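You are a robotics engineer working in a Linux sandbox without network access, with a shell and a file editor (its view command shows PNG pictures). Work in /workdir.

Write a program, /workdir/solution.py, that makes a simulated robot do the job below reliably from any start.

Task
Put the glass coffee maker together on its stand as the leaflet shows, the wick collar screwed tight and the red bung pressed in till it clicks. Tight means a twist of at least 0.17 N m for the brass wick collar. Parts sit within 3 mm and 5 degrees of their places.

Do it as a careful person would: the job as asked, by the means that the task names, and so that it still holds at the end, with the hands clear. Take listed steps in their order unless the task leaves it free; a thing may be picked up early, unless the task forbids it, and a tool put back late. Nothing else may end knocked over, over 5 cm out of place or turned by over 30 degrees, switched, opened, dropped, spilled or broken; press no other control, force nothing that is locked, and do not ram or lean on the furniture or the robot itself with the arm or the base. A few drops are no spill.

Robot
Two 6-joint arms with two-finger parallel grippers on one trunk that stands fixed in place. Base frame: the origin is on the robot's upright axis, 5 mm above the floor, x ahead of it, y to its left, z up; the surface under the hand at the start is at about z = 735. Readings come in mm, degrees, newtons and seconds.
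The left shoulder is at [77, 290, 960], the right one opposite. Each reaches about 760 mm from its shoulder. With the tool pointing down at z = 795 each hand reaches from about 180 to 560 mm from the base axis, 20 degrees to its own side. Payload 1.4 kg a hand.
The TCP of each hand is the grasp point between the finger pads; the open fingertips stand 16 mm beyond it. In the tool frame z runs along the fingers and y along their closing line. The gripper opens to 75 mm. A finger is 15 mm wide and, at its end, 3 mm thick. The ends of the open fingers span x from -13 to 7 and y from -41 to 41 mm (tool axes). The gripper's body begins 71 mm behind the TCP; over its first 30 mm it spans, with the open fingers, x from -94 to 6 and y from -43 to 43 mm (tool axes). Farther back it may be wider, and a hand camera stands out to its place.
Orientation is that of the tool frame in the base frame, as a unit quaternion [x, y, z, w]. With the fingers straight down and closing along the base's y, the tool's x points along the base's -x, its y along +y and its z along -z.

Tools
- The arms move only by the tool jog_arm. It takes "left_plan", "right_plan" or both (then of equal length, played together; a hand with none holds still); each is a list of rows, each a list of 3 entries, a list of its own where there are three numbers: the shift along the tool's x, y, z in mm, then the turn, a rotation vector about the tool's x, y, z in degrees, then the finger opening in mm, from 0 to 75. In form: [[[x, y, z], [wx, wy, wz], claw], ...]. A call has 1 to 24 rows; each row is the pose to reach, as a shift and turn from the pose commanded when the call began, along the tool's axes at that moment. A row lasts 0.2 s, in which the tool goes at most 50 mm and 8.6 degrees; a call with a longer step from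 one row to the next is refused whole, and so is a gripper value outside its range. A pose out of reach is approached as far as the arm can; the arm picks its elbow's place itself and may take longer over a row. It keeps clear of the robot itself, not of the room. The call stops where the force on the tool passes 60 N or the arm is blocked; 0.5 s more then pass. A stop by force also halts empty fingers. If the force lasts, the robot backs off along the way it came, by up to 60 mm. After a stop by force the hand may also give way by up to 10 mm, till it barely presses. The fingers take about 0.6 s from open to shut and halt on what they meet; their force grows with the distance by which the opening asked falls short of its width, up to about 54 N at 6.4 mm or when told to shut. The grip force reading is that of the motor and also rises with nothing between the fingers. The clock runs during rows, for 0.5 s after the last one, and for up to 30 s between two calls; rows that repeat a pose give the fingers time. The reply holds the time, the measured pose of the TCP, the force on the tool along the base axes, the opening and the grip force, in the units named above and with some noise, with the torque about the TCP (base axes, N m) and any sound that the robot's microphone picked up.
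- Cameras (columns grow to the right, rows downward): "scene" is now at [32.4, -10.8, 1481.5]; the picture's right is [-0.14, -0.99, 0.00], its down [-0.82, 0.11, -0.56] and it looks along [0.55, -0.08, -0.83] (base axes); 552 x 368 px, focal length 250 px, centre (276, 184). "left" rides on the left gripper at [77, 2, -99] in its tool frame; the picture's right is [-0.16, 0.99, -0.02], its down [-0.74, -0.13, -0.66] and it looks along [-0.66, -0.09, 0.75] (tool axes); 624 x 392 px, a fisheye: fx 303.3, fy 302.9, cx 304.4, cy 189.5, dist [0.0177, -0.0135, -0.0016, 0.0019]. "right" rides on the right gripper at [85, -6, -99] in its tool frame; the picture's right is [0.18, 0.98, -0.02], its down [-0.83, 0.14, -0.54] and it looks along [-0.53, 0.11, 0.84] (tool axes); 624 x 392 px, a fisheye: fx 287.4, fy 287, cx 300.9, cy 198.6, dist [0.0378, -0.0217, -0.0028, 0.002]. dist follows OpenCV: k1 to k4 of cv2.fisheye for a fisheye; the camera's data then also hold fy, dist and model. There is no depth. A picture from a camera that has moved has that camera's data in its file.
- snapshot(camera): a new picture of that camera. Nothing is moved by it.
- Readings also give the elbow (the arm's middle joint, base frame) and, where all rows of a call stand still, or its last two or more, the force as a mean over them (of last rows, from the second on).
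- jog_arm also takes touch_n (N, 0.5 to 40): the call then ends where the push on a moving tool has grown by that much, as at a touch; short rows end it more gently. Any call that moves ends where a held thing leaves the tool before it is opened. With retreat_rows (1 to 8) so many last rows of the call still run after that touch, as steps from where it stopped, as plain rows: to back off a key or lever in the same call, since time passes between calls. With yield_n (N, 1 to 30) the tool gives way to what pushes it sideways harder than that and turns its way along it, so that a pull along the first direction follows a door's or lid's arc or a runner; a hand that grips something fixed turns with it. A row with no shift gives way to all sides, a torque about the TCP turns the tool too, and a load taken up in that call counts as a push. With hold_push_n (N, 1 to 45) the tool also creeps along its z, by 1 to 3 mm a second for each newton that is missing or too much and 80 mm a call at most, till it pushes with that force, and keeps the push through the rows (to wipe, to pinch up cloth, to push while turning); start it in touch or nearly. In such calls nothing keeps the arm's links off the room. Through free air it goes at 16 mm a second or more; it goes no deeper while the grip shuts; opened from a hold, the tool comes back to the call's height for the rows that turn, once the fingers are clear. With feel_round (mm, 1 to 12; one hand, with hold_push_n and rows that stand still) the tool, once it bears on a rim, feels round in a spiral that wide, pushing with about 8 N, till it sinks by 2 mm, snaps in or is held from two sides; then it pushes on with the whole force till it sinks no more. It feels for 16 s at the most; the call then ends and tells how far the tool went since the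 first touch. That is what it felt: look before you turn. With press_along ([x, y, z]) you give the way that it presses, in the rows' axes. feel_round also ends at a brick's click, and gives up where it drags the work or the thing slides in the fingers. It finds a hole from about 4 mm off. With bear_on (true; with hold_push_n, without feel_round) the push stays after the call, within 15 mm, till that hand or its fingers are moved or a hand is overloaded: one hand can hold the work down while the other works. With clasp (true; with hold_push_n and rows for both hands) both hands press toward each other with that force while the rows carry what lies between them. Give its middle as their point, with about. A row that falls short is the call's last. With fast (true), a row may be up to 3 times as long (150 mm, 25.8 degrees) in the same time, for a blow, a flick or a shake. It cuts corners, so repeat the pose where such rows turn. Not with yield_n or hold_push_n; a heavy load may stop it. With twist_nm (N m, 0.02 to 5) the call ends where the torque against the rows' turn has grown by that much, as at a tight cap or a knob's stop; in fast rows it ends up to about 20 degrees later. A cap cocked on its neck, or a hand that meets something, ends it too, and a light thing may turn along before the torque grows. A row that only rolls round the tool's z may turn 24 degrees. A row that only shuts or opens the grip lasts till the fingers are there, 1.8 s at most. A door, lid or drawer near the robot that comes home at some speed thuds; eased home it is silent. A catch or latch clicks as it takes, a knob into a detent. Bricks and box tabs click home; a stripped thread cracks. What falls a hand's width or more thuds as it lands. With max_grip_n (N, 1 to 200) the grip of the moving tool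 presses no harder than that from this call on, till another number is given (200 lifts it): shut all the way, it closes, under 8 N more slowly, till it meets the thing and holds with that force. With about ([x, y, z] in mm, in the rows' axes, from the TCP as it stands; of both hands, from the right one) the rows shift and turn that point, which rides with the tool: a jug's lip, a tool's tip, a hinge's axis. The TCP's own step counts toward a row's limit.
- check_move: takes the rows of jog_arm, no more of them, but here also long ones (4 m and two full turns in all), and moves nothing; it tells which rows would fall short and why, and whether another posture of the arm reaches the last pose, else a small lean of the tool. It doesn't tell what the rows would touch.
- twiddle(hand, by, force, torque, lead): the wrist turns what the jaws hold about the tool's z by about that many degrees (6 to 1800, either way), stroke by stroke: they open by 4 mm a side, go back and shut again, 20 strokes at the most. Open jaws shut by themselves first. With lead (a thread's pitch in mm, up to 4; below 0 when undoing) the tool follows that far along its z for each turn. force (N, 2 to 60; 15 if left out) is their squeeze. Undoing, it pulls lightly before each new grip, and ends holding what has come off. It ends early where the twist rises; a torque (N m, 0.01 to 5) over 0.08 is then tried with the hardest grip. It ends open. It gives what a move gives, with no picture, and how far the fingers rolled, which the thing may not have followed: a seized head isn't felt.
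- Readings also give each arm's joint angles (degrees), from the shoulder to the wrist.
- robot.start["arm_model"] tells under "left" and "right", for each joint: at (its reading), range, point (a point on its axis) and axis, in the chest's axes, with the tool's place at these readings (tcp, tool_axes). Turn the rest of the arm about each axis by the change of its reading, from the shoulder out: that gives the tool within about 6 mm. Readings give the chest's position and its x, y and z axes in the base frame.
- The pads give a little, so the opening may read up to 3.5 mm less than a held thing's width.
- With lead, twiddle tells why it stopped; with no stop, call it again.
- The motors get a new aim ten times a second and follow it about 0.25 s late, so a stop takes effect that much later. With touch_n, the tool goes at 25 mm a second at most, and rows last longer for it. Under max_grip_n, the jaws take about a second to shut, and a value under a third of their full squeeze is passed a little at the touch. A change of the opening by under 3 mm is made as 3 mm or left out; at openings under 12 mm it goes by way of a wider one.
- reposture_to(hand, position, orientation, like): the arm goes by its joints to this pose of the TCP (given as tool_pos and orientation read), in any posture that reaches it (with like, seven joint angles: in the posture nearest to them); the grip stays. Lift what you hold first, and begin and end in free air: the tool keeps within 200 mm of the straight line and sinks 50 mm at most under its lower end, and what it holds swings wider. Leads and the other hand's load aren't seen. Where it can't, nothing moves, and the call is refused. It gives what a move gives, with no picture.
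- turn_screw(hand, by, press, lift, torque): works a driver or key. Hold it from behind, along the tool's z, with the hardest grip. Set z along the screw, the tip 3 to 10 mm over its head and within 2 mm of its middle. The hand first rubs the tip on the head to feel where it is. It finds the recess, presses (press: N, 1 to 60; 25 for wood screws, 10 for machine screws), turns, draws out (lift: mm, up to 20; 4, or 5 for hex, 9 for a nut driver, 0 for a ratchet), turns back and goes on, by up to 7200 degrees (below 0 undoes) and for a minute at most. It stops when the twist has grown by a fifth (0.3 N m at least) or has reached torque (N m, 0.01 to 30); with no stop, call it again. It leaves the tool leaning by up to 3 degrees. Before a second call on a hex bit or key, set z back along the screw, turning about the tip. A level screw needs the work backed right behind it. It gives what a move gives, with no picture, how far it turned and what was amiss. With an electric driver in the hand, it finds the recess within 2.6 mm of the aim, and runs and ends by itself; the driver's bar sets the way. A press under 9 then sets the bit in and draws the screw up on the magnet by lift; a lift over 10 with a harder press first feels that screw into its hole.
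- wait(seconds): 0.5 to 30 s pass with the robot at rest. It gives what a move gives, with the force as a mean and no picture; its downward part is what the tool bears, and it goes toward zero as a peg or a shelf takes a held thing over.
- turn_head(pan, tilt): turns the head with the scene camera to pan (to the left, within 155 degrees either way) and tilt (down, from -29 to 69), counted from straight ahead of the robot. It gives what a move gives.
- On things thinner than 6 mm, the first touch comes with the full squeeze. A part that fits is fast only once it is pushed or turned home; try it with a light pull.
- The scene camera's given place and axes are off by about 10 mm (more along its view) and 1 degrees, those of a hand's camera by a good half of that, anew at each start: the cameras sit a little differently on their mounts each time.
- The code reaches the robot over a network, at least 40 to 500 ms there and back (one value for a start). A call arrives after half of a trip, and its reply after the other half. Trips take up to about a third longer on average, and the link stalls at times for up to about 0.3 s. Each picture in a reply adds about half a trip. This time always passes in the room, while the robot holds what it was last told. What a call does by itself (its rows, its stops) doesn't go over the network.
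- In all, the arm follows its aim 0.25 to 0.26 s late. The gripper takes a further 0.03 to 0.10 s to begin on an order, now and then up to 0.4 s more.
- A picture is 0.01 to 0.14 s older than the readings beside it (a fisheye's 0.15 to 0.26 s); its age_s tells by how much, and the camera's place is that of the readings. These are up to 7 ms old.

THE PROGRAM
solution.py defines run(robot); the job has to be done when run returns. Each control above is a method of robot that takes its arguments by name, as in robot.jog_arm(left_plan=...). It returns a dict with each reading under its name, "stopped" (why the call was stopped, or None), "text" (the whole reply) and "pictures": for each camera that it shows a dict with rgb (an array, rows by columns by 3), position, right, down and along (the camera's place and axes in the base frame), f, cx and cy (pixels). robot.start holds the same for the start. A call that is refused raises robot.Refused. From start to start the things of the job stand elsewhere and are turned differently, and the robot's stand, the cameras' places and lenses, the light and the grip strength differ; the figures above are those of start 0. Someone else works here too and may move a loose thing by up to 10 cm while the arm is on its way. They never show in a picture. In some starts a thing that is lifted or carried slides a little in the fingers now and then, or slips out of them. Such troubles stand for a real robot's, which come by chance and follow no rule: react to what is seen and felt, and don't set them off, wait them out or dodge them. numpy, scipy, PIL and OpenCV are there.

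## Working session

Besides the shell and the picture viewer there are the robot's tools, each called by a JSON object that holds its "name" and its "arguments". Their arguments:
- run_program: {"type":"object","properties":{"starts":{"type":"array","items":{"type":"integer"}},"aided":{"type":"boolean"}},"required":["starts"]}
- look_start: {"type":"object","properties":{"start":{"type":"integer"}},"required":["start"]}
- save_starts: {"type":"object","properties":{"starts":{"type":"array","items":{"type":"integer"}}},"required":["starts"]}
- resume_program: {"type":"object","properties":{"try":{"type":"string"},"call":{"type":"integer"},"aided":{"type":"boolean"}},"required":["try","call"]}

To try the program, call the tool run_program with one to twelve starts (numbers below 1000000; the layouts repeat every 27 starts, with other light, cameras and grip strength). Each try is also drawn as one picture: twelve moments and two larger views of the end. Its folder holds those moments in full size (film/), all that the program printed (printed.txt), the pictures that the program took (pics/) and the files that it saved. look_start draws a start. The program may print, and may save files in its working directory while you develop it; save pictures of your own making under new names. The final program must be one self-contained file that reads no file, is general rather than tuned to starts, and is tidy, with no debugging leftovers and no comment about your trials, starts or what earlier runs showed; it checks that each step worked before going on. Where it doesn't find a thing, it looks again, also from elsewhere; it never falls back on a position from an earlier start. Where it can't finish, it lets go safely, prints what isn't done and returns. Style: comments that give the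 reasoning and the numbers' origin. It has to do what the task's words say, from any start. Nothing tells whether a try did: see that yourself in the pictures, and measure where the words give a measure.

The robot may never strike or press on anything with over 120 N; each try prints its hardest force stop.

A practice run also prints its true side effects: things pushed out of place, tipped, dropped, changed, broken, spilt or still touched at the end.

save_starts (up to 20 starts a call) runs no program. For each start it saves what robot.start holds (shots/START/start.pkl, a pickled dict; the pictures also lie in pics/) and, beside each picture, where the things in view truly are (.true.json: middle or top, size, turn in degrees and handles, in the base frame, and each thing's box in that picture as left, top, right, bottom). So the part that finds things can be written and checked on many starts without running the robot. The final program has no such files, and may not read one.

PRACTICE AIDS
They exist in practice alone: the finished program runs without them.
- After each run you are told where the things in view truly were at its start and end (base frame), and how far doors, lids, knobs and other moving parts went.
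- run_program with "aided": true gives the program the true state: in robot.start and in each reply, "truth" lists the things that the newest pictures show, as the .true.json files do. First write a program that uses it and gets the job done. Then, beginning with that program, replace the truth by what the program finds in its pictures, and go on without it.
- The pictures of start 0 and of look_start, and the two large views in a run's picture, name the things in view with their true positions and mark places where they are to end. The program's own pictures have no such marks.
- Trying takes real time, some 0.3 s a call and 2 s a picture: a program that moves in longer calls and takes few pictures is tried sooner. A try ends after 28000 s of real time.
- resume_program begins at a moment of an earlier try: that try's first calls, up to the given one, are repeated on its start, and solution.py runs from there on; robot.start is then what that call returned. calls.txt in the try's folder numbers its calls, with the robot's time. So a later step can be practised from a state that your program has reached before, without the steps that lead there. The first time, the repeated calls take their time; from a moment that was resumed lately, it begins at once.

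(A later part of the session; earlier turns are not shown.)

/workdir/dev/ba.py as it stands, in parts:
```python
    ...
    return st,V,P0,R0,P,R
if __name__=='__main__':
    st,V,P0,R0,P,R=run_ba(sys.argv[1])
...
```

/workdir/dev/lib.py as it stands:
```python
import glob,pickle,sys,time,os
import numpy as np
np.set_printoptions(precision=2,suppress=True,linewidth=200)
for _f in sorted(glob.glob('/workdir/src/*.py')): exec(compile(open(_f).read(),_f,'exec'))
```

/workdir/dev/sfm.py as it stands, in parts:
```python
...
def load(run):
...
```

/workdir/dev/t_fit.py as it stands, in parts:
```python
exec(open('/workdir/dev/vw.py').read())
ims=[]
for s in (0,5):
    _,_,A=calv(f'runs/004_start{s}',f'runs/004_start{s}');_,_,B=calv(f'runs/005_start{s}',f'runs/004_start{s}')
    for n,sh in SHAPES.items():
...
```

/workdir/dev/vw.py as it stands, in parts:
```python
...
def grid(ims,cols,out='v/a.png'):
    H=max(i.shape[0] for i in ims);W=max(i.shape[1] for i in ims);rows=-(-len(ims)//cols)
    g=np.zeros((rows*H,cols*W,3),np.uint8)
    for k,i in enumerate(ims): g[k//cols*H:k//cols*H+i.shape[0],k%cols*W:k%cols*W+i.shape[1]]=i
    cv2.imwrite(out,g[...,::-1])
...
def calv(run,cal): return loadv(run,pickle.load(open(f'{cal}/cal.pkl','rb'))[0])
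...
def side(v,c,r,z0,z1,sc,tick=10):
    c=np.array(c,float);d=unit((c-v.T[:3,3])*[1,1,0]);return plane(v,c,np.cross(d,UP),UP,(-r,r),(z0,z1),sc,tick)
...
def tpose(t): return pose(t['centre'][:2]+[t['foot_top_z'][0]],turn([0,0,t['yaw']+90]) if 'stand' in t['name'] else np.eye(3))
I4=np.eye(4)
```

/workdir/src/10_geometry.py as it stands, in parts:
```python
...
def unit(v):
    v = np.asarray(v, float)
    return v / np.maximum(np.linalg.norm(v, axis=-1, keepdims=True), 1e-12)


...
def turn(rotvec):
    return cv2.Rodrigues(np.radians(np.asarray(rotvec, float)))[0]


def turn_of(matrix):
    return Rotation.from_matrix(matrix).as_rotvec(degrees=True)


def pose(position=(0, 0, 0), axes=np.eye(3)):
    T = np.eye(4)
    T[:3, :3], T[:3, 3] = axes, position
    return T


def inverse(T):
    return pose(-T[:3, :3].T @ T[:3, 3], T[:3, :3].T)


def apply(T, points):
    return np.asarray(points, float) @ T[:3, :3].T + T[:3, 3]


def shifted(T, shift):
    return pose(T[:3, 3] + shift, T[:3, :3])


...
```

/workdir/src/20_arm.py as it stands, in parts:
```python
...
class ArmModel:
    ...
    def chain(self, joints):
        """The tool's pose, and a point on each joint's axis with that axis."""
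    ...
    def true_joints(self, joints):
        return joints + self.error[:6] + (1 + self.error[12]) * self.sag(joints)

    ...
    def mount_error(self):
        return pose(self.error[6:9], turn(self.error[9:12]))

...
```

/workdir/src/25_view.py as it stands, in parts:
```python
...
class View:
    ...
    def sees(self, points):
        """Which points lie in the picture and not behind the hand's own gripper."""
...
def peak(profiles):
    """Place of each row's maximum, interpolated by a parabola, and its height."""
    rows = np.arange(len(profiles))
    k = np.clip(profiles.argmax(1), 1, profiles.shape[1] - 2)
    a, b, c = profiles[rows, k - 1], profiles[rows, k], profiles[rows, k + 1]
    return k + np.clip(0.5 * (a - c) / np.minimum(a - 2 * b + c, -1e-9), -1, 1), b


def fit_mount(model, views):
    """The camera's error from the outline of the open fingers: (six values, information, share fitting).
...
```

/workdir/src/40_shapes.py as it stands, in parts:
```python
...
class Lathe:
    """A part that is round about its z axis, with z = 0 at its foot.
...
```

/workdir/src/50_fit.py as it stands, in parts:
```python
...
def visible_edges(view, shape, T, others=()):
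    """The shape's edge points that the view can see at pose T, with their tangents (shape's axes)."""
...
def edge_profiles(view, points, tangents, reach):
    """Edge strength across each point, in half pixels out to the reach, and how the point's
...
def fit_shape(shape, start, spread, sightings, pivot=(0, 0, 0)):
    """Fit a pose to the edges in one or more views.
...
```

View /workdir/v/a.png

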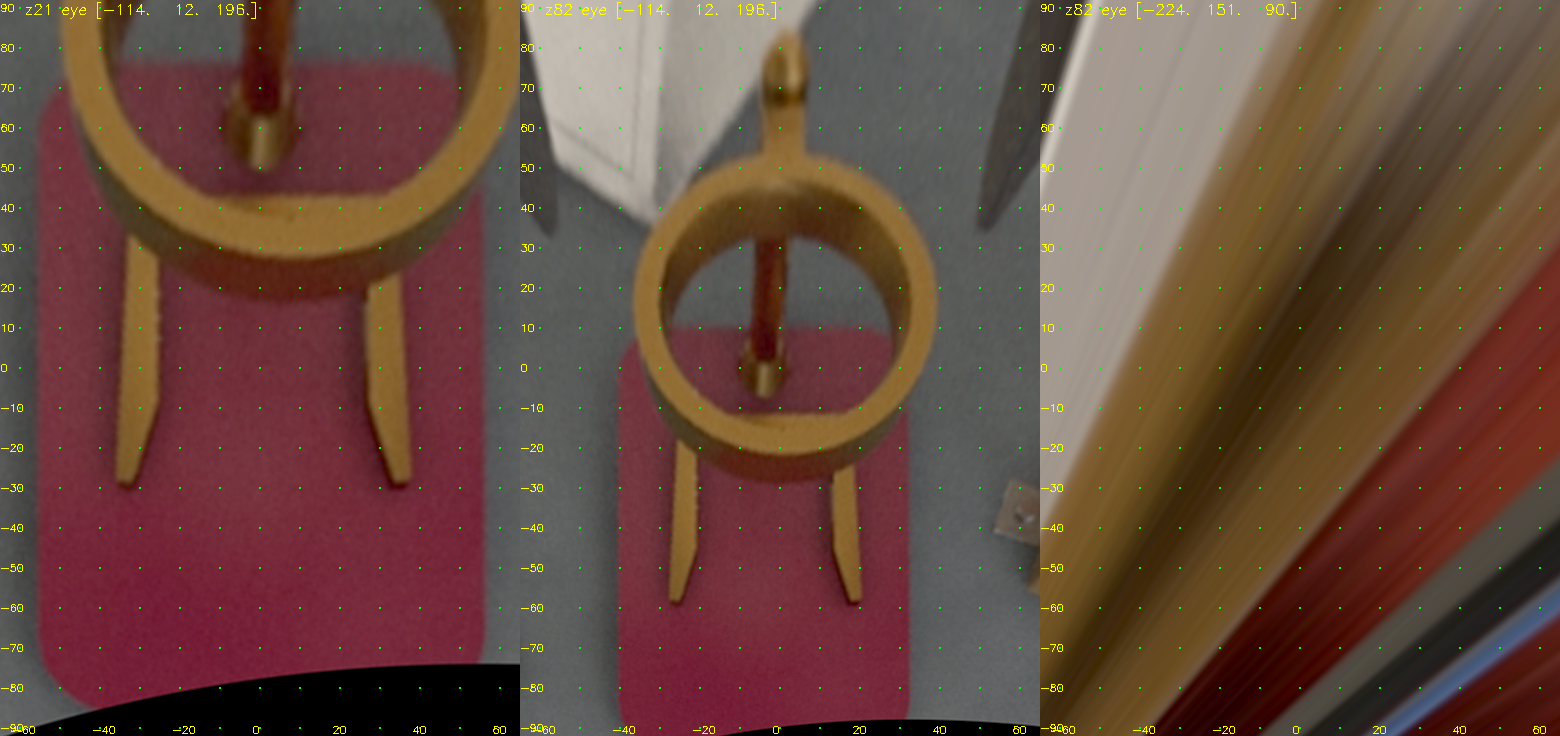

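View /workdir/v/b.png

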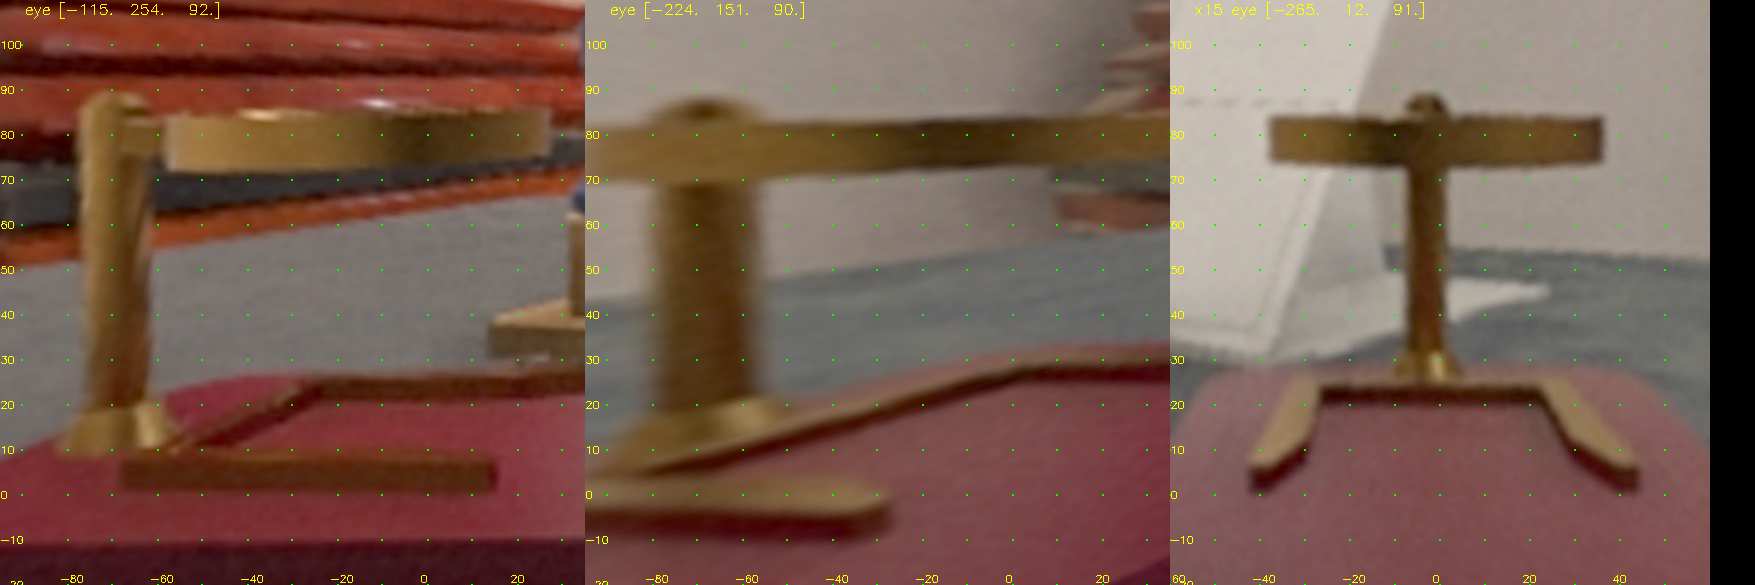

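```bash
cd /workdir; cat > dev/fitall.py <<'EOF'
# joint fit of shape dimensions, part places and arm errors to edges in many views
exec(open('/workdir/dev/vw.py').read())
from scipy.sparse.linalg import spsolve
class PShape:
    """edges with identifiers; circles (cx,r,z), walls (cx,r0,z0,r1,z1), segments (p,q,normal-dirs)"""
    def __init__(s,sh,circles,walls,segs=()):
        s.sh=sh;s.C=np.array(circles,float).reshape(-1,3);s.W=np.array(walls,float).reshape(-1,5);s.S=np.array(segs,float).reshape(-1,6);s.height=sh.height;s.radius=sh.radius
        s.n=2*len(s.C)+2*len(s.W)+2*len(s.S)+1;s.x=np.zeros(s.n)
    def distance(s,p): return s.sh.distance(p)
    def full(s,eye,sp):
        P=[];T=[];D=[];k=0
        def add(p,t,d):
            dd=np.zeros((len(p),s.n,3))
            for j,v in d: dd[:,j]+=v
            P.append(p);T.append(t);D.append(dd)
        for cx,r,z in s.C:
            a=np.linspace(0,2*np.pi,max(8,int(2*np.pi*r/sp)),endpoint=False);e=np.c_[np.cos(a),np.sin(a),0*a]
            add(r*e+[cx,0,z],np.c_[-np.sin(a),np.cos(a),0*a],[(k,e),(k+1,UP),(s.n-1,np.array([float(cx==15),0,0]))]);k+=2
        for cx,r0,z0,r1,z1 in s.W:
            E=eye-[cx,0,0];c=(r0+(r1-r0)/(z1-z0)*(E[2]-z0))/np.hypot(E[0],E[1])
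            if abs(c)<.97:
                n=max(1,int(np.hypot(r1-r0,z1-z0)/sp));t=(np.arange(n)[:,None]+.5)/n
                for a in np.arctan2(E[1],E[0])+np.arccos(c)*np.array([1,-1]):
                    e=np.array([np.cos(a),np.sin(a),0]);f=r0*e+[cx,0,z0];h=r1*e+[cx,0,z1]
                    add(f+t*(h-f),np.tile(unit(h-f),(n,1)),[(k,(1-t)*e),(k+1,t*e),(s.n-1,np.array([float(cx==15),0,0]))])
            k+=2
        for g in s.S:
            for m in (1,-1):
                p,q=g[:3]*[1,m,1],g[3:]*[1,m,1];n=max(1,int(np.linalg.norm(q-p)/sp));t=(np.arange(n)[:,None]+.5)/n
                add(p+t*(q-p),np.tile(unit(q-p),(n,1)),[(k,m*np.cross(unit(q-p),UP)),(k+1,UP)])
            k+=2
        P,T,D=np.vstack(P),np.vstack(T),np.vstack(D);return P,T,D
    def edges(s,eye,sp):
        P,T,D=s.full(eye,sp);s.lastD=D;return P,np.c_[T,np.arange(len(P))]
def box(p,c,h,r=0):
    q=np.abs(p-c)-h;q[...,:2]+=r
    d=np.hypot(np.maximum(q[...,0],0),np.maximum(q[...,1],0))+np.minimum(np.maximum(q[...,0],q[...,1]),0)-r
    return np.maximum(d,q[...,2])
class St:
    height=90;radius=85
    ring=Lathe([(29,73),(38,73),(38,83),(31.5,83),(29,79)],[],[]);post=Lathe([(0,14),(9,14),(9,20),(6,23),(6,86),(0,90)],[],[])
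    def distance(s,p):
        m=np.stack([p[...,0],np.abs(p[...,1]),p[...,2]],-1)
        return np.min([box(p,[0,0,7],[85,58,7],18),s.ring.distance(p-[15,0,0]),s.post.distance(p-[68,0,0]),box(m,[19,30,17],[29,3.5,3]),box(m,[45,0,17],[3.5,33,3]),box(m,[58,0,78],[8,5,4])],0)
PS={n:PShape(sh,[(0,*c) for c in sh.circles],[(0,*w) for w in sh.walls]) for n,sh in SHAPES.items()}
PS['stand']=PShape(St(),[(15,38,83),(15,38,73),(15,31.5,83),(15,29,73)],[(15,38,73,38,83),(68,6,25,6,72)],
  [(-85,0,14,-85,40,14),(-67,58,14,67,58,14),(85,40,14,85,0,14),(-85,0,0,-85,40,0),(-67,58,0,67,58,0),(-8,26.5,20,40,26.5,20),(41.5,25,20,41.5,0,20),(-8,36,20,15,35,20),(-28,31,20,-12,27.3,20),(-8,26.5,14,40,26.5,14),(41.5,25,14,41.5,0,14)])
NE=13+3+2+9+6
def campose(m,v,x):
    m.error[:]=x[:13];pts=m.points.copy();tool=m.tool.copy()
    q=m.true_joints(v.joints);q=q+x[27:33]*np.sign(v.dq);T,P,A=m.chain(q)
    ua,fa=unit(P[2]-P[1]),unit(P[3]-P[2])
    sh=x[18]*ua+x[19]*fa+x[20]*A[1]+x[21]*A[4]+x[22]*A[5]+x[23]*unit(np.cross(A[1],UP))
    T=shifted(T,sh)
    # twists between the pitch joints
    for k,(pv,ax) in enumerate(((P[1],unit(np.cross(A[1],UP))),(P[2],ua),(P[3],fa))):
        R=turn(ax*x[24+k]);T=pose(pv-R@pv,R)@T
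    R=turn([x[16],x[17],0]);b=m.points[0];T=pose(b-R@b+x[13:16],R)@T
    return T@inverse(m.chain(v.joints)[0])@v.read@m.mount_error()
def setup(starts):
    D=[]
    for s in starts:
        _,M,A=calv(f'runs/004_start{s}',f'runs/004_start{s}');_,_,B=calv(f'runs/005_start{s}',f'runs/004_start{s}')
        V=A+B[16:]
        last={}
        for v in V: v.models=M;v.dq=v.joints-last.get(v.name,v.joints);last[v.name]=v.joints
        t0=A[0].truth;X={h:np.r_[M[h].error,np.zeros(NE-13)] for h in HANDS};mt={h:fit_mount(M[h],[v for v in A if v.name==h]) for h in HANDS}
        parts={}
        for n,ps in PS.items():
            T=tpose(t0[n]);c=apply(T,[0,0,ps.height/2])
            vs=[v for v in V if v.sees(c[None])[0] and v.truth[n]['centre']==t0[n]['centre'] and np.linalg.norm(v.T[:3,3]-c)<420];vs=sorted(vs,key=lambda v:np.linalg.norm(v.T[:3,3]-c))
            class W:
                height=ps.height;distance=ps.distance
                def edges(s,e,sp): return ps.full(e,sp)[:2]
            parts[n]=dict(truth=T,T=fit_shape(W(),T,[8,8,6,0,0,2 if n=='stand' else 0],[(v,I4,()) for v in vs[:12]]).T,vs=vs[:60])
        D.append(dict(M=M,V=V,X=X,mt=mt,parts=parts))
    return D
def solve(D,ext,tsig,reaches,shape=True):
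    names=list(PS);so={};k=0
    for n in names: so[n]=k;k+=PS[n].n
    NS=k;per=2*NE+4*len(names);N=NS+per*len(D)
    for R in reaches:
        H=np.zeros((N,N));g=np.zeros(N);stat=[];cnt=np.zeros(N)
        for di,d in enumerate(D):
            o=NS+per*di
            for v in d['V']:
                m=d['M'][v.name];x=d['X'][v.name];J=[]
                v.T=T0=campose(m,v,x);v.hands={}
                for e in np.eye(NE)*.01:
                    T1=campose(m,v,x+e);J.append(np.r_[T1[:3,3]-T0[:3,3],np.radians(turn_of(T1[:3,:3]@T0[:3,:3].T))]/.01)
                v.J=np.array(J).T;m.error[:]=x[:13]
            for pi,n in enumerate(names):
                p=d['parts'][n];ps=PS[n];T=p['T']
                for v in p['vs']:
                    P,Tn=visible_edges(v,ps,T,[(PS[k],q['T']) for k,q in d['parts'].items() if k!=n and np.linalg.norm(q['T'][:3,3]-T[:3,3])<200])
                    if len(P)<5: continue
                    Dd=ps.lastD[Tn[:,3].astype(int)];P=P+np.einsum('nkj,k->nj',Dd,ps.x);W=apply(T,P)
                    pr,gr=edge_profiles(v,W,Tn[:,:3]@T[:3,:3].T,R);pl,he=peak(pr*np.exp(-.5*((np.arange(pr.shape[1])/2-R)/R)**2) if R>2 else pr);miss=.5*pl-R
                    ok=(abs(miss)<R-.4)&(he>FAINT_EDGE);w=ok*he/(he+3*FAINT_EDGE)/(1+(miss/(R/3.))**2)**2
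                    Jc=-np.c_[gr,np.cross(W-v.T[:3,3],gr)]@v.J
                    J=np.c_[np.einsum('nkj,nj->nk',Dd,gr@T[:3,:3]),Jc,gr,np.radians(np.cross(W-T[:3,3],gr)[:,2])]
                    idx=np.r_[so[n]+np.arange(ps.n),o+NE*HANDS.index(v.name)+np.arange(NE),o+2*NE+4*pi+np.arange(4)]
                    H[np.ix_(idx,idx)]+=J.T@(J*w[:,None]);g[idx]+=J.T@(w*miss);stat.append(miss[he>3*FAINT_EDGE])
                ii=o+2*NE+4*pi+np.arange(4);ww=np.array([1/tsig**2]*3+[1e4 if n!='stand' else .01])
                H[ii,ii]+=ww;g[ii]-=ww*np.r_[T[:3,3]-p['truth'][:3,3],turn_of(T[:3,:3]@p['truth'][:3,:3].T)[2]]
            for hi,h in enumerate(HANDS):
                ii=o+NE*hi+np.arange(NE);sg=np.r_[ERROR_SPREAD,ext];H[ii,ii]+=sg**-2;g[ii]-=d['X'][h]*sg**-2
                ii=ii[6:12];H[np.ix_(ii,ii)]+=d['mt'][h][1]*3;g[ii]-=3*d['mt'][h][1]@(d['X'][h][6:12]-d['mt'][h][0])
        for n in names:
            ii=so[n]+np.arange(PS[n].n);w=1 if shape else 1e6;H[ii,ii]+=w;g[ii]-=w*PS[n].x*(1 if shape else 0)
        st=np.linalg.solve(H,g)
        for n in names: PS[n].x+=st[so[n]:so[n]+PS[n].n]
        for di,d in enumerate(D):
            o=NS+per*di
            for hi,h in enumerate(HANDS): d['X'][h]+=st[o+NE*hi:o+NE*hi+NE]
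            for pi,n in enumerate(names):
                y=st[o+2*NE+4*pi:][:4];T=d['parts'][n]['T'];d['parts'][n]['T']=pose(T[:3,3]+y[:3],turn([0,0,y[3]])@T[:3,:3])
        stat=np.concatenate(stat);print(R,len(stat),'med %.3f'%np.median(abs(stat)),'in %.3f'%np.mean(abs(stat)<.5),flush=True)
def report(D):
    for d in D:
        for h in HANDS: x=d['X'][h];print(h,'off',x[:6],'mount',x[6:12],'sag %.2f'%x[12],'\n     base',x[13:18],'len',x[18:24],'twist',x[24:27],'dir',x[27:33])
        print('  ',{n:np.round(p['T'][:3,3]-p['truth'][:3,3],1).tolist() for n,p in d['parts'].items()})
def shapes():
    for n,ps in PS.items():
        print(n);k=0
        for c in ps.C: print('   circle',c[1:],'->',c[1:]+ps.x[k:k+2]);k+=2
        if n=='globe': print('   ball',ps.x[k+2:-1].reshape(-1,2).mean(1))
        for w in ps.W[:1 if n=='globe' else 9]: print('   wall',w[1:],'->',w[[1,3]]+ps.x[k:k+2]);k+=2
        for g in ps.S: print('   seg',g,'n',np.cross(unit(g[3:]-g[:3]),UP)[:2],ps.x[k:k+2]);k+=2
        if n=='stand': print('  ring x',15+ps.x[-1])
if __name__=='__main__':
    D=setup((0,5));ext=np.r_[[6]*3,[.5]*2,[2]*6,[.3]*3,[.1]*6]
    solve(D,ext,20,[6,5,4,3,3]);solve(D,ext,.3,[4,4,3,3,2,2,2]);report(D);shapes()
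    pickle.dump(([(d['X'],{n:p['T'] for n,p in d['parts'].items()}) for d in D],{n:p.x for n,p in PS.items()}),open('dev/all.pkl','wb'))
EOF
time python3 dev/fitall.py
```

```text
6 137889 med 1.087 in 0.261
5 138948 med 0.596 in 0.435
4 138442 med 0.434 in 0.559
3 136676 med 0.356 in 0.644
3 136755 med 0.344 in 0.656
4 138780 med 0.380 in 0.612
4 138891 med 0.379 in 0.614
3 136987 med 0.337 in 0.666
3 136991 med 0.334 in 0.669
2 136990 med 0.398 in 0.596
2 136909 med 0.390 in 0.601
2 136864 med 0.387 in 0.603
left off [-0.01  0.   -0.    0.17  0.14 -0.2 ] mount [-9.21  1.52 -6.25 -0.08  0.46 -0.32] sag 0.09 
     base [-0.14 -1.17 -3.08  0.01 -0.98] len [-0.29  0.67  1.01  0.41 -0.14  0.4 ] twist [-0.07  0.04 -0.07] dir [-0.08 -0.01  0.    0.01 -0.01 -0.01]
right off [ 0.94  0.24  0.1  -3.32  3.97  1.4 ] mount [-2.56  0.93  3.37 -0.46  0.24 -0.33] sag -0.16 
     base [-11.85   5.5   -0.88   0.25  -0.98] len [-0.41 -0.22  0.36 -0.12 -0.28  0.36] twist [ 0.02 -0.05 -0.03] dir [-0.09  0.    0.   -0.    0.   -0.  ]
   {'collar': [-0.5, 0.1, 0.1], 'burner': [-0.1, 0.1, -0.2], 'bung': [-0.2, 0.1, -0.0], 'lid': [0.3, 0.2, -0.4], 'globe': [-0.0, -0.0, 0.1], 'funnel': [0.3, -0.1, 0.1], 'rod': [-0.1, -0.3, -0.0], 'stand': [0.5, -0.1, 0.3]}
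left off [-0.26  0.7  -0.69 -3.11 -0.79 -0.92] mount [ 4.89  2.08  5.41 -0.02  0.31  0.11] sag -0.32 
     base [-16.66  -0.53  -3.57   0.26  -1.29] len [-0.78 -0.49  0.47  0.53  0.26  0.98] twist [ 0.01  0.02 -0.06] dir [-0.08  0.01  0.01 -0.02 -0.03  0.01]
right off [-0.4   0.32  0.74 -1.56 -0.75  5.43] mount [ 4.97 -3.48  0.67  0.39  0.21  0.08] sag 0.09 
     base [-2.01 -3.63  0.26  0.14 -1.44] len [-0.25  0.84  0.48 -0.38  1.18  0.18] twist [-0.02  0.   -0.04] dir [-0.07 -0.01  0.01  0.01 -0.03 -0.04]
   {'collar': [0.3, -0.2, -0.3], 'burner': [-0.4, 0.2, -0.1], 'bung': [-0.1, -0.3, -0.1], 'lid': [0.1, 0.5, -0.1], 'globe': [0.2, -0.1, 0.1], 'funnel': [0.3, -0.2, 0.1], 'rod': [0.0, -0.3, 0.1], 'stand': [-0.4, 0.5, 0.3]}
collar
   circle [15.  0.] -> [14.43 -0.23]
   circle [15. 14.] -> [15.04 12.43]
   circle [ 4. 14.] -> [ 3.52 14.59]
   wall [15.  0. 15. 14.] -> [14.36 14.81]
   wall [ 4.  14.   4.  19.5] -> [3.63 3.8 ]
burner
   circle [26.  0.] -> [24.58 -0.08]
   circle [26. 24.] -> [25.82 23.18]
   circle [10. 38.] -> [ 6.48 37.75]
   circle [ 7. 38.] -> [ 6.47 37.75]
   wall [26.  0. 26. 24.] -> [24.3  25.86]
   wall [26. 24. 20. 30.] -> [24.84 19.44]
   wall [10. 31. 10. 38.] -> [10.32  9.9 ]
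bung
   circle [15.5  0. ] -> [15.16  0.04]
   circle [22. 15.] -> [21.71 14.3 ]
   circle [22. 27.] -> [22.2  26.53]
   circle [ 9. 27.] -> [ 7.96 26.59]
   wall [17.  4. 17. 15.] -> [17.25 17.51]
   wall [22. 15. 22. 27.] -> [21.68 22.11]
lid
   circle [30.  0.] -> [29.66  0.  ]
   circle [38.  8.] -> [37.73  6.57]
   circle [38. 11.] -> [37.92  9.64]
   circle [11.5 35. ] -> [10.84 32.6 ]
   wall [11.5 20.  11.5 35. ] -> [10.6 10.9]
globe
   circle [33.  0.] -> [27.15  0.64]
   circle [37.  8.] -> [35.51 11.28]
   circle [22. 92.] -> [20.92 93.1 ]
   circle [ 22. 122.] -> [ 21.11 122.31]
   circle [ 17. 125.] -> [ 17.75 124.52]
   ball [ 3.16  1.13  1.    1.    0.86  0.95  1.03  1.5  -0.52]
   wall [ 22.  92.  22. 122.] -> [20.75 21.17]
funnel
   circle [ 37. 184.] -> [ 36.26 183.88]
   circle [ 37. 192.] -> [ 36.06 192.02]
   circle [ 32.5 192. ] -> [ 35.07 192.22]
   wall [ 37. 184.  37. 192.] -> [36.41 36.92]
   wall [ 35.5 137.   35.5 184. ] -> [36.14 36.17]
   wall [ 12.  110.   35.5 137. ] -> [10.35 35.41]
   wall [ 12. 100.  12. 110.] -> [13.53 13.33]
rod
   circle [ 5. 98.] -> [ 3.7  97.51]
   wall [ 5. 26. 11. 34.] -> [ 5.42 11.29]
   wall [11. 34.  4. 42.] -> [11.74  4.68]
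   wall [ 4. 42.  4. 76.] -> [3.77 3.76]
   wall [ 7. 79.  7. 96.] -> [6.45 6.59]
stand
   circle [38. 83.] -> [36.97 84.1 ]
   circle [38. 73.] -> [36.67 74.53]
   circle [31.5 83. ] -> [30.51 84.24]
   circle [29. 73.] -> [29.56 74.81]
   wall [38. 73. 38. 83.] -> [36.28 36.87]
   wall [ 6. 25.  6. 72.] -> [5.02 5.37]
   seg [-85.   0.  14. -85.  40.  14.] n [1. 0.] [-0.06 -0.92]
   seg [-67.  58.  14.  67.  58.  14.] n [ 0. -1.] [-0.15 -0.97]
   seg [85. 40. 14. 85.  0. 14.] n [-1.  0.] [ 0.23 -0.59]
   seg [-85.   0.   0. -85.  40.   0.] n [1. 0.] [ 0.09 -0.13]
   seg [-67.  58.   0.  67.  58.   0.] n [ 0. -1.] [ 0.18 -0.34]
   seg [-8.  26.5 20.  40.  26.5 20. ] n [ 0. -1.] [ 0.22 -0.98]
   seg [41.5 25.  20.  41.5  0.  20. ] n [-1.  0.] [ 2.78 -1.7 ]
   seg [-8. 36. 20. 15. 35. 20.] n [-0.04 -1.  ] [-0.16 -0.87]
   seg [-28.   31.   20.  -12.   27.3  20. ] n [-0.23 -0.97] [-0.99 -1.04]
   seg [-8.  26.5 14.  40.  26.5 14. ] n [ 0. -1.] [0.07 4.84]
   seg [41.5 25.  14.  41.5  0.  14. ] n [-1.  0.] [3.06 4.35]
  ring x 12.09301056128289
real	1m48.302s
user	2m21.350s
sys	0m1.429s
```

```bash
cd /workdir; cat > dev/ld.py <<'EOF'
exec(open('/workdir/dev/fitall.py').read().split("if __name__")[0])
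def loadall():
    R,xs=pickle.load(open('dev/all.pkl','rb'));out=[]
    for s,(X,P) in zip((0,5),R):
        _,M,A=calv(f'runs/004_start{s}',f'runs/004_start{s}');_,_,B=calv(f'runs/005_start{s}',f'runs/004_start{s}');last={}
        for v in A+B[16:]:
            v.dq=v.joints-last.get(v.name,v.joints);last[v.name]=v.joints;v.T=campose(M[v.name],v,X[v.name])
        out.append((A,B,P))
    return out
EOF
python3 -c "
exec(open('dev/ld.py').read())
(A0,A,P),(B0,B,Q)=loadall()
def S(v,P,n,r,z0,z1,sc,tick=10): return lab(side(v,P[n][:3,3],r,z0,z1,sc,tick),'%s h%.0f d%.0f'%(n,v.T[2,3]-P[n][2,3],np.linalg.norm(v.T[:2,3]-P[n][:2,3])))
def low(V,P,n,z):
    c=apply(P[n],[0,0,z]);vs=[v for v in V if v.sees(c[None])[0] and v.name=='left' and np.linalg.norm(v.T[:3,3]-c)<330] or [v for v in V if v.sees(c[None])[0] and np.linalg.norm(v.T[:3,3]-c)<330]
    return min(vs,key=lambda v:abs(unit(v.T[:3,3]-c)[2]))
ims=[S(low(A0+A[16:],P,'globe',0),P,'globe',50,-15,35,6,5),S(A[19],P,'globe',30,75,130,6,5),S(B[21],Q,'burner',32,5,48,8,5),S(A[44],P,'funnel',45,90,200,4.5,10),S(A[46],P,'funnel',45,150,215,6,5),S(B[44],Q,'rod',20,15,105,5.5,5)]
grid(ims,3)
"
```

```text
(no output)
```

View /workdir/v/a.png

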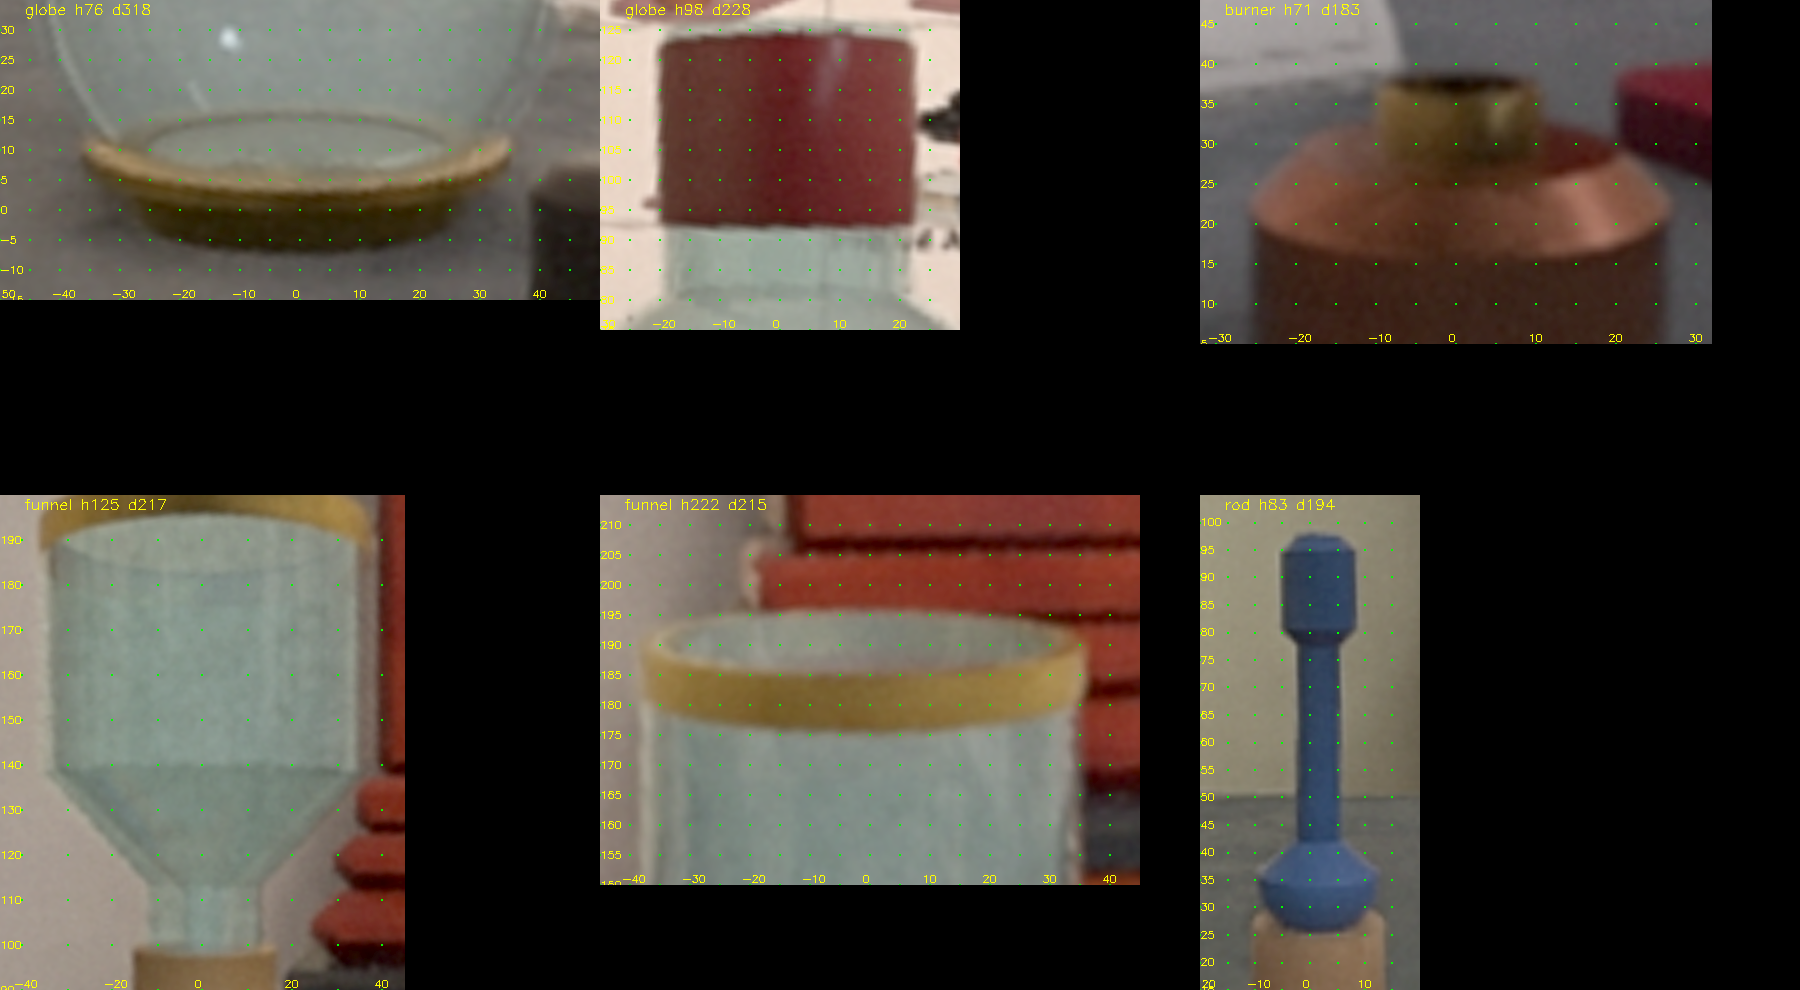

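```bash
cd /workdir && ls -la . src dev runs v && wc -l src/*.py dev/*.py
```

```text
.:
total 44
drwxr-xr-x  9 agent agent 4096 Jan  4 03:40 .
drwxr-xr-x 22 root  root  4096 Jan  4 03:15 ..
drwxr-xr-x  3 agent agent 4096 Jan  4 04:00 dev
drwxr-xr-x  2 agent agent 4096 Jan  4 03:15 pics
drwxr-xr-x  8 agent agent 4096 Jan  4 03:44 runs
drwxr-xr-x 16 agent agent 4096 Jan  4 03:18 shots
-rw-r--r--  1 agent agent 5808 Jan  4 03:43 solution.py
drwxr-xr-x  2 agent agent 4096 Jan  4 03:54 src
drwxr-xr-x  3 agent agent 4096 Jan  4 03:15 start0
drwxr-xr-x  2 agent agent 4096 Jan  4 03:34 v

dev:
total 108
drwxr-xr-x 3 agent agent 4096 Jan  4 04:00 .
drwxr-xr-x 9 agent agent 4096 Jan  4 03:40 ..
drwxr-xr-x 2 agent agent 4096 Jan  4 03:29 __pycache__
-rw-r--r-- 1 agent agent 5388 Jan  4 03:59 all.pkl
-rw-r--r-- 1 agent agent 3507 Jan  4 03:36 ba.py
-rw-r--r-- 1 agent agent 1867 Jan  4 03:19 base0.py
-rw-r--r-- 1 agent agent 3149 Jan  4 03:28 base1.py
-rw-r--r-- 1 agent agent 1283 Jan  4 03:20 cam.py
-rw-r--r-- 1 agent agent  681 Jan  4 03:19 e1.py
-rw-r--r-- 1 agent agent 1727 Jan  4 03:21 e2.py
-rw-r--r-- 1 agent agent  938 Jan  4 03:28 e3.py
-rw-r--r-- 1 agent agent 2659 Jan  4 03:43 e4.py
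-rw-r--r-- 1 agent agent 8759 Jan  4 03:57 fitall.py
-rw-r--r-- 1 agent agent 2616 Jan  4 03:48 fitfinger.py
-rw-r--r-- 1 agent agent 2015 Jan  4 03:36 fitkin.py
-rw-r--r-- 1 agent agent 1593 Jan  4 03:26 kin.py
-rw-r--r-- 1 agent agent  473 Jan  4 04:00 ld.py
-rw-r--r-- 1 agent agent  202 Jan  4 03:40 lib.py
-rw-r--r-- 1 agent agent  712 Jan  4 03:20 mont.py
-rw-r--r-- 1 agent agent  762 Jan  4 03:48 mounts.pkl
-rw-r--r-- 1 agent agent 3304 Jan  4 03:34 sfm.py
-rw-r--r-- 1 agent agent  830 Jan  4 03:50 t_cal.py
-rw-r--r-- 1 agent agent  738 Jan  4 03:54 t_fit.py
-rw-r--r-- 1 agent agent 3032 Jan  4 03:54 vw.py

runs:
total 32
drwxr-xr-x 8 agent agent 4096 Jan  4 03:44 .
drwxr-xr-x 9 agent agent 4096 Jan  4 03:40 ..
drwxr-xr-x 4 agent agent 4096 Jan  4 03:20 002_start0
drwxr-xr-x 4 agent agent 4096 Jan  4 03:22 003_start0
drwxr-xr-x 4 agent agent 4096 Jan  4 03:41 004_start0
drwxr-xr-x 4 agent agent 4096 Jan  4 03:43 004_start5
drwxr-xr-x 4 agent agent 4096 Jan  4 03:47 005_start0
drwxr-xr-x 4 agent agent 4096 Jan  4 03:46 005_start5

src:
total 52
drwxr-xr-x 2 agent agent 4096 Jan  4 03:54 .
drwxr-xr-x 9 agent agent 4096 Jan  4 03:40 ..
-rw-r--r-- 1 agent agent 3559 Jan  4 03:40 10_geometry.py
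-rw-r--r-- 1 agent agent 4350 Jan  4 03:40 20_arm.py
-rw-r--r-- 1 agent agent 7873 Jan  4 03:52 25_view.py
-rw-r--r-- 1 agent agent 6934 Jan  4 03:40 30_calib.py
-rw-r--r-- 1 agent agent 3453 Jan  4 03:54 40_shapes.py
-rw-r--r-- 1 agent agent 1701 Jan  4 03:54 45_parts.py
-rw-r--r-- 1 agent agent 5905 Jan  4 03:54 50_fit.py

v:
total 8588
drwxr-xr-x 2 agent agent    4096 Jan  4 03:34 .
drwxr-xr-x 9 agent agent    4096 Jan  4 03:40 ..
-rw-r--r-- 1 agent agent  885625 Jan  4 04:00 a.png
-rw-r--r-- 1 agent agent  778477 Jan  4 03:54 b.png
-rw-r--r-- 1 agent agent 3505238 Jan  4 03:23 c.png
-rw-r--r-- 1 agent agent    7032 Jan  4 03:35 m.png
-rw-r--r-- 1 agent agent 1807191 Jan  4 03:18 scenes0.png
-rw-r--r-- 1 agent agent 1786864 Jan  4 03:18 scenes6.png
  113 src/10_geometry.py
   83 src/20_arm.py
  146 src/25_view.py
  123 src/30_calib.py
   62 src/40_shapes.py
   19 src/45_parts.py
  110 src/50_fit.py
   45 dev/ba.py
   40 dev/base0.py
   58 dev/base1.py
   27 dev/cam.py
   15 dev/e1.py
   24 dev/e2.py
   19 dev/e3.py
   41 dev/e4.py
  134 dev/fitall.py
   47 dev/fitfinger.py
   40 dev/fitkin.py
   32 dev/kin.py
    9 dev/ld.py
    4 dev/lib.py
   15 dev/mont.py
   57 dev/sfm.py
   14 dev/t_cal.py
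   11 dev/t_fit.py
   47 dev/vw.py
 1335 total
```

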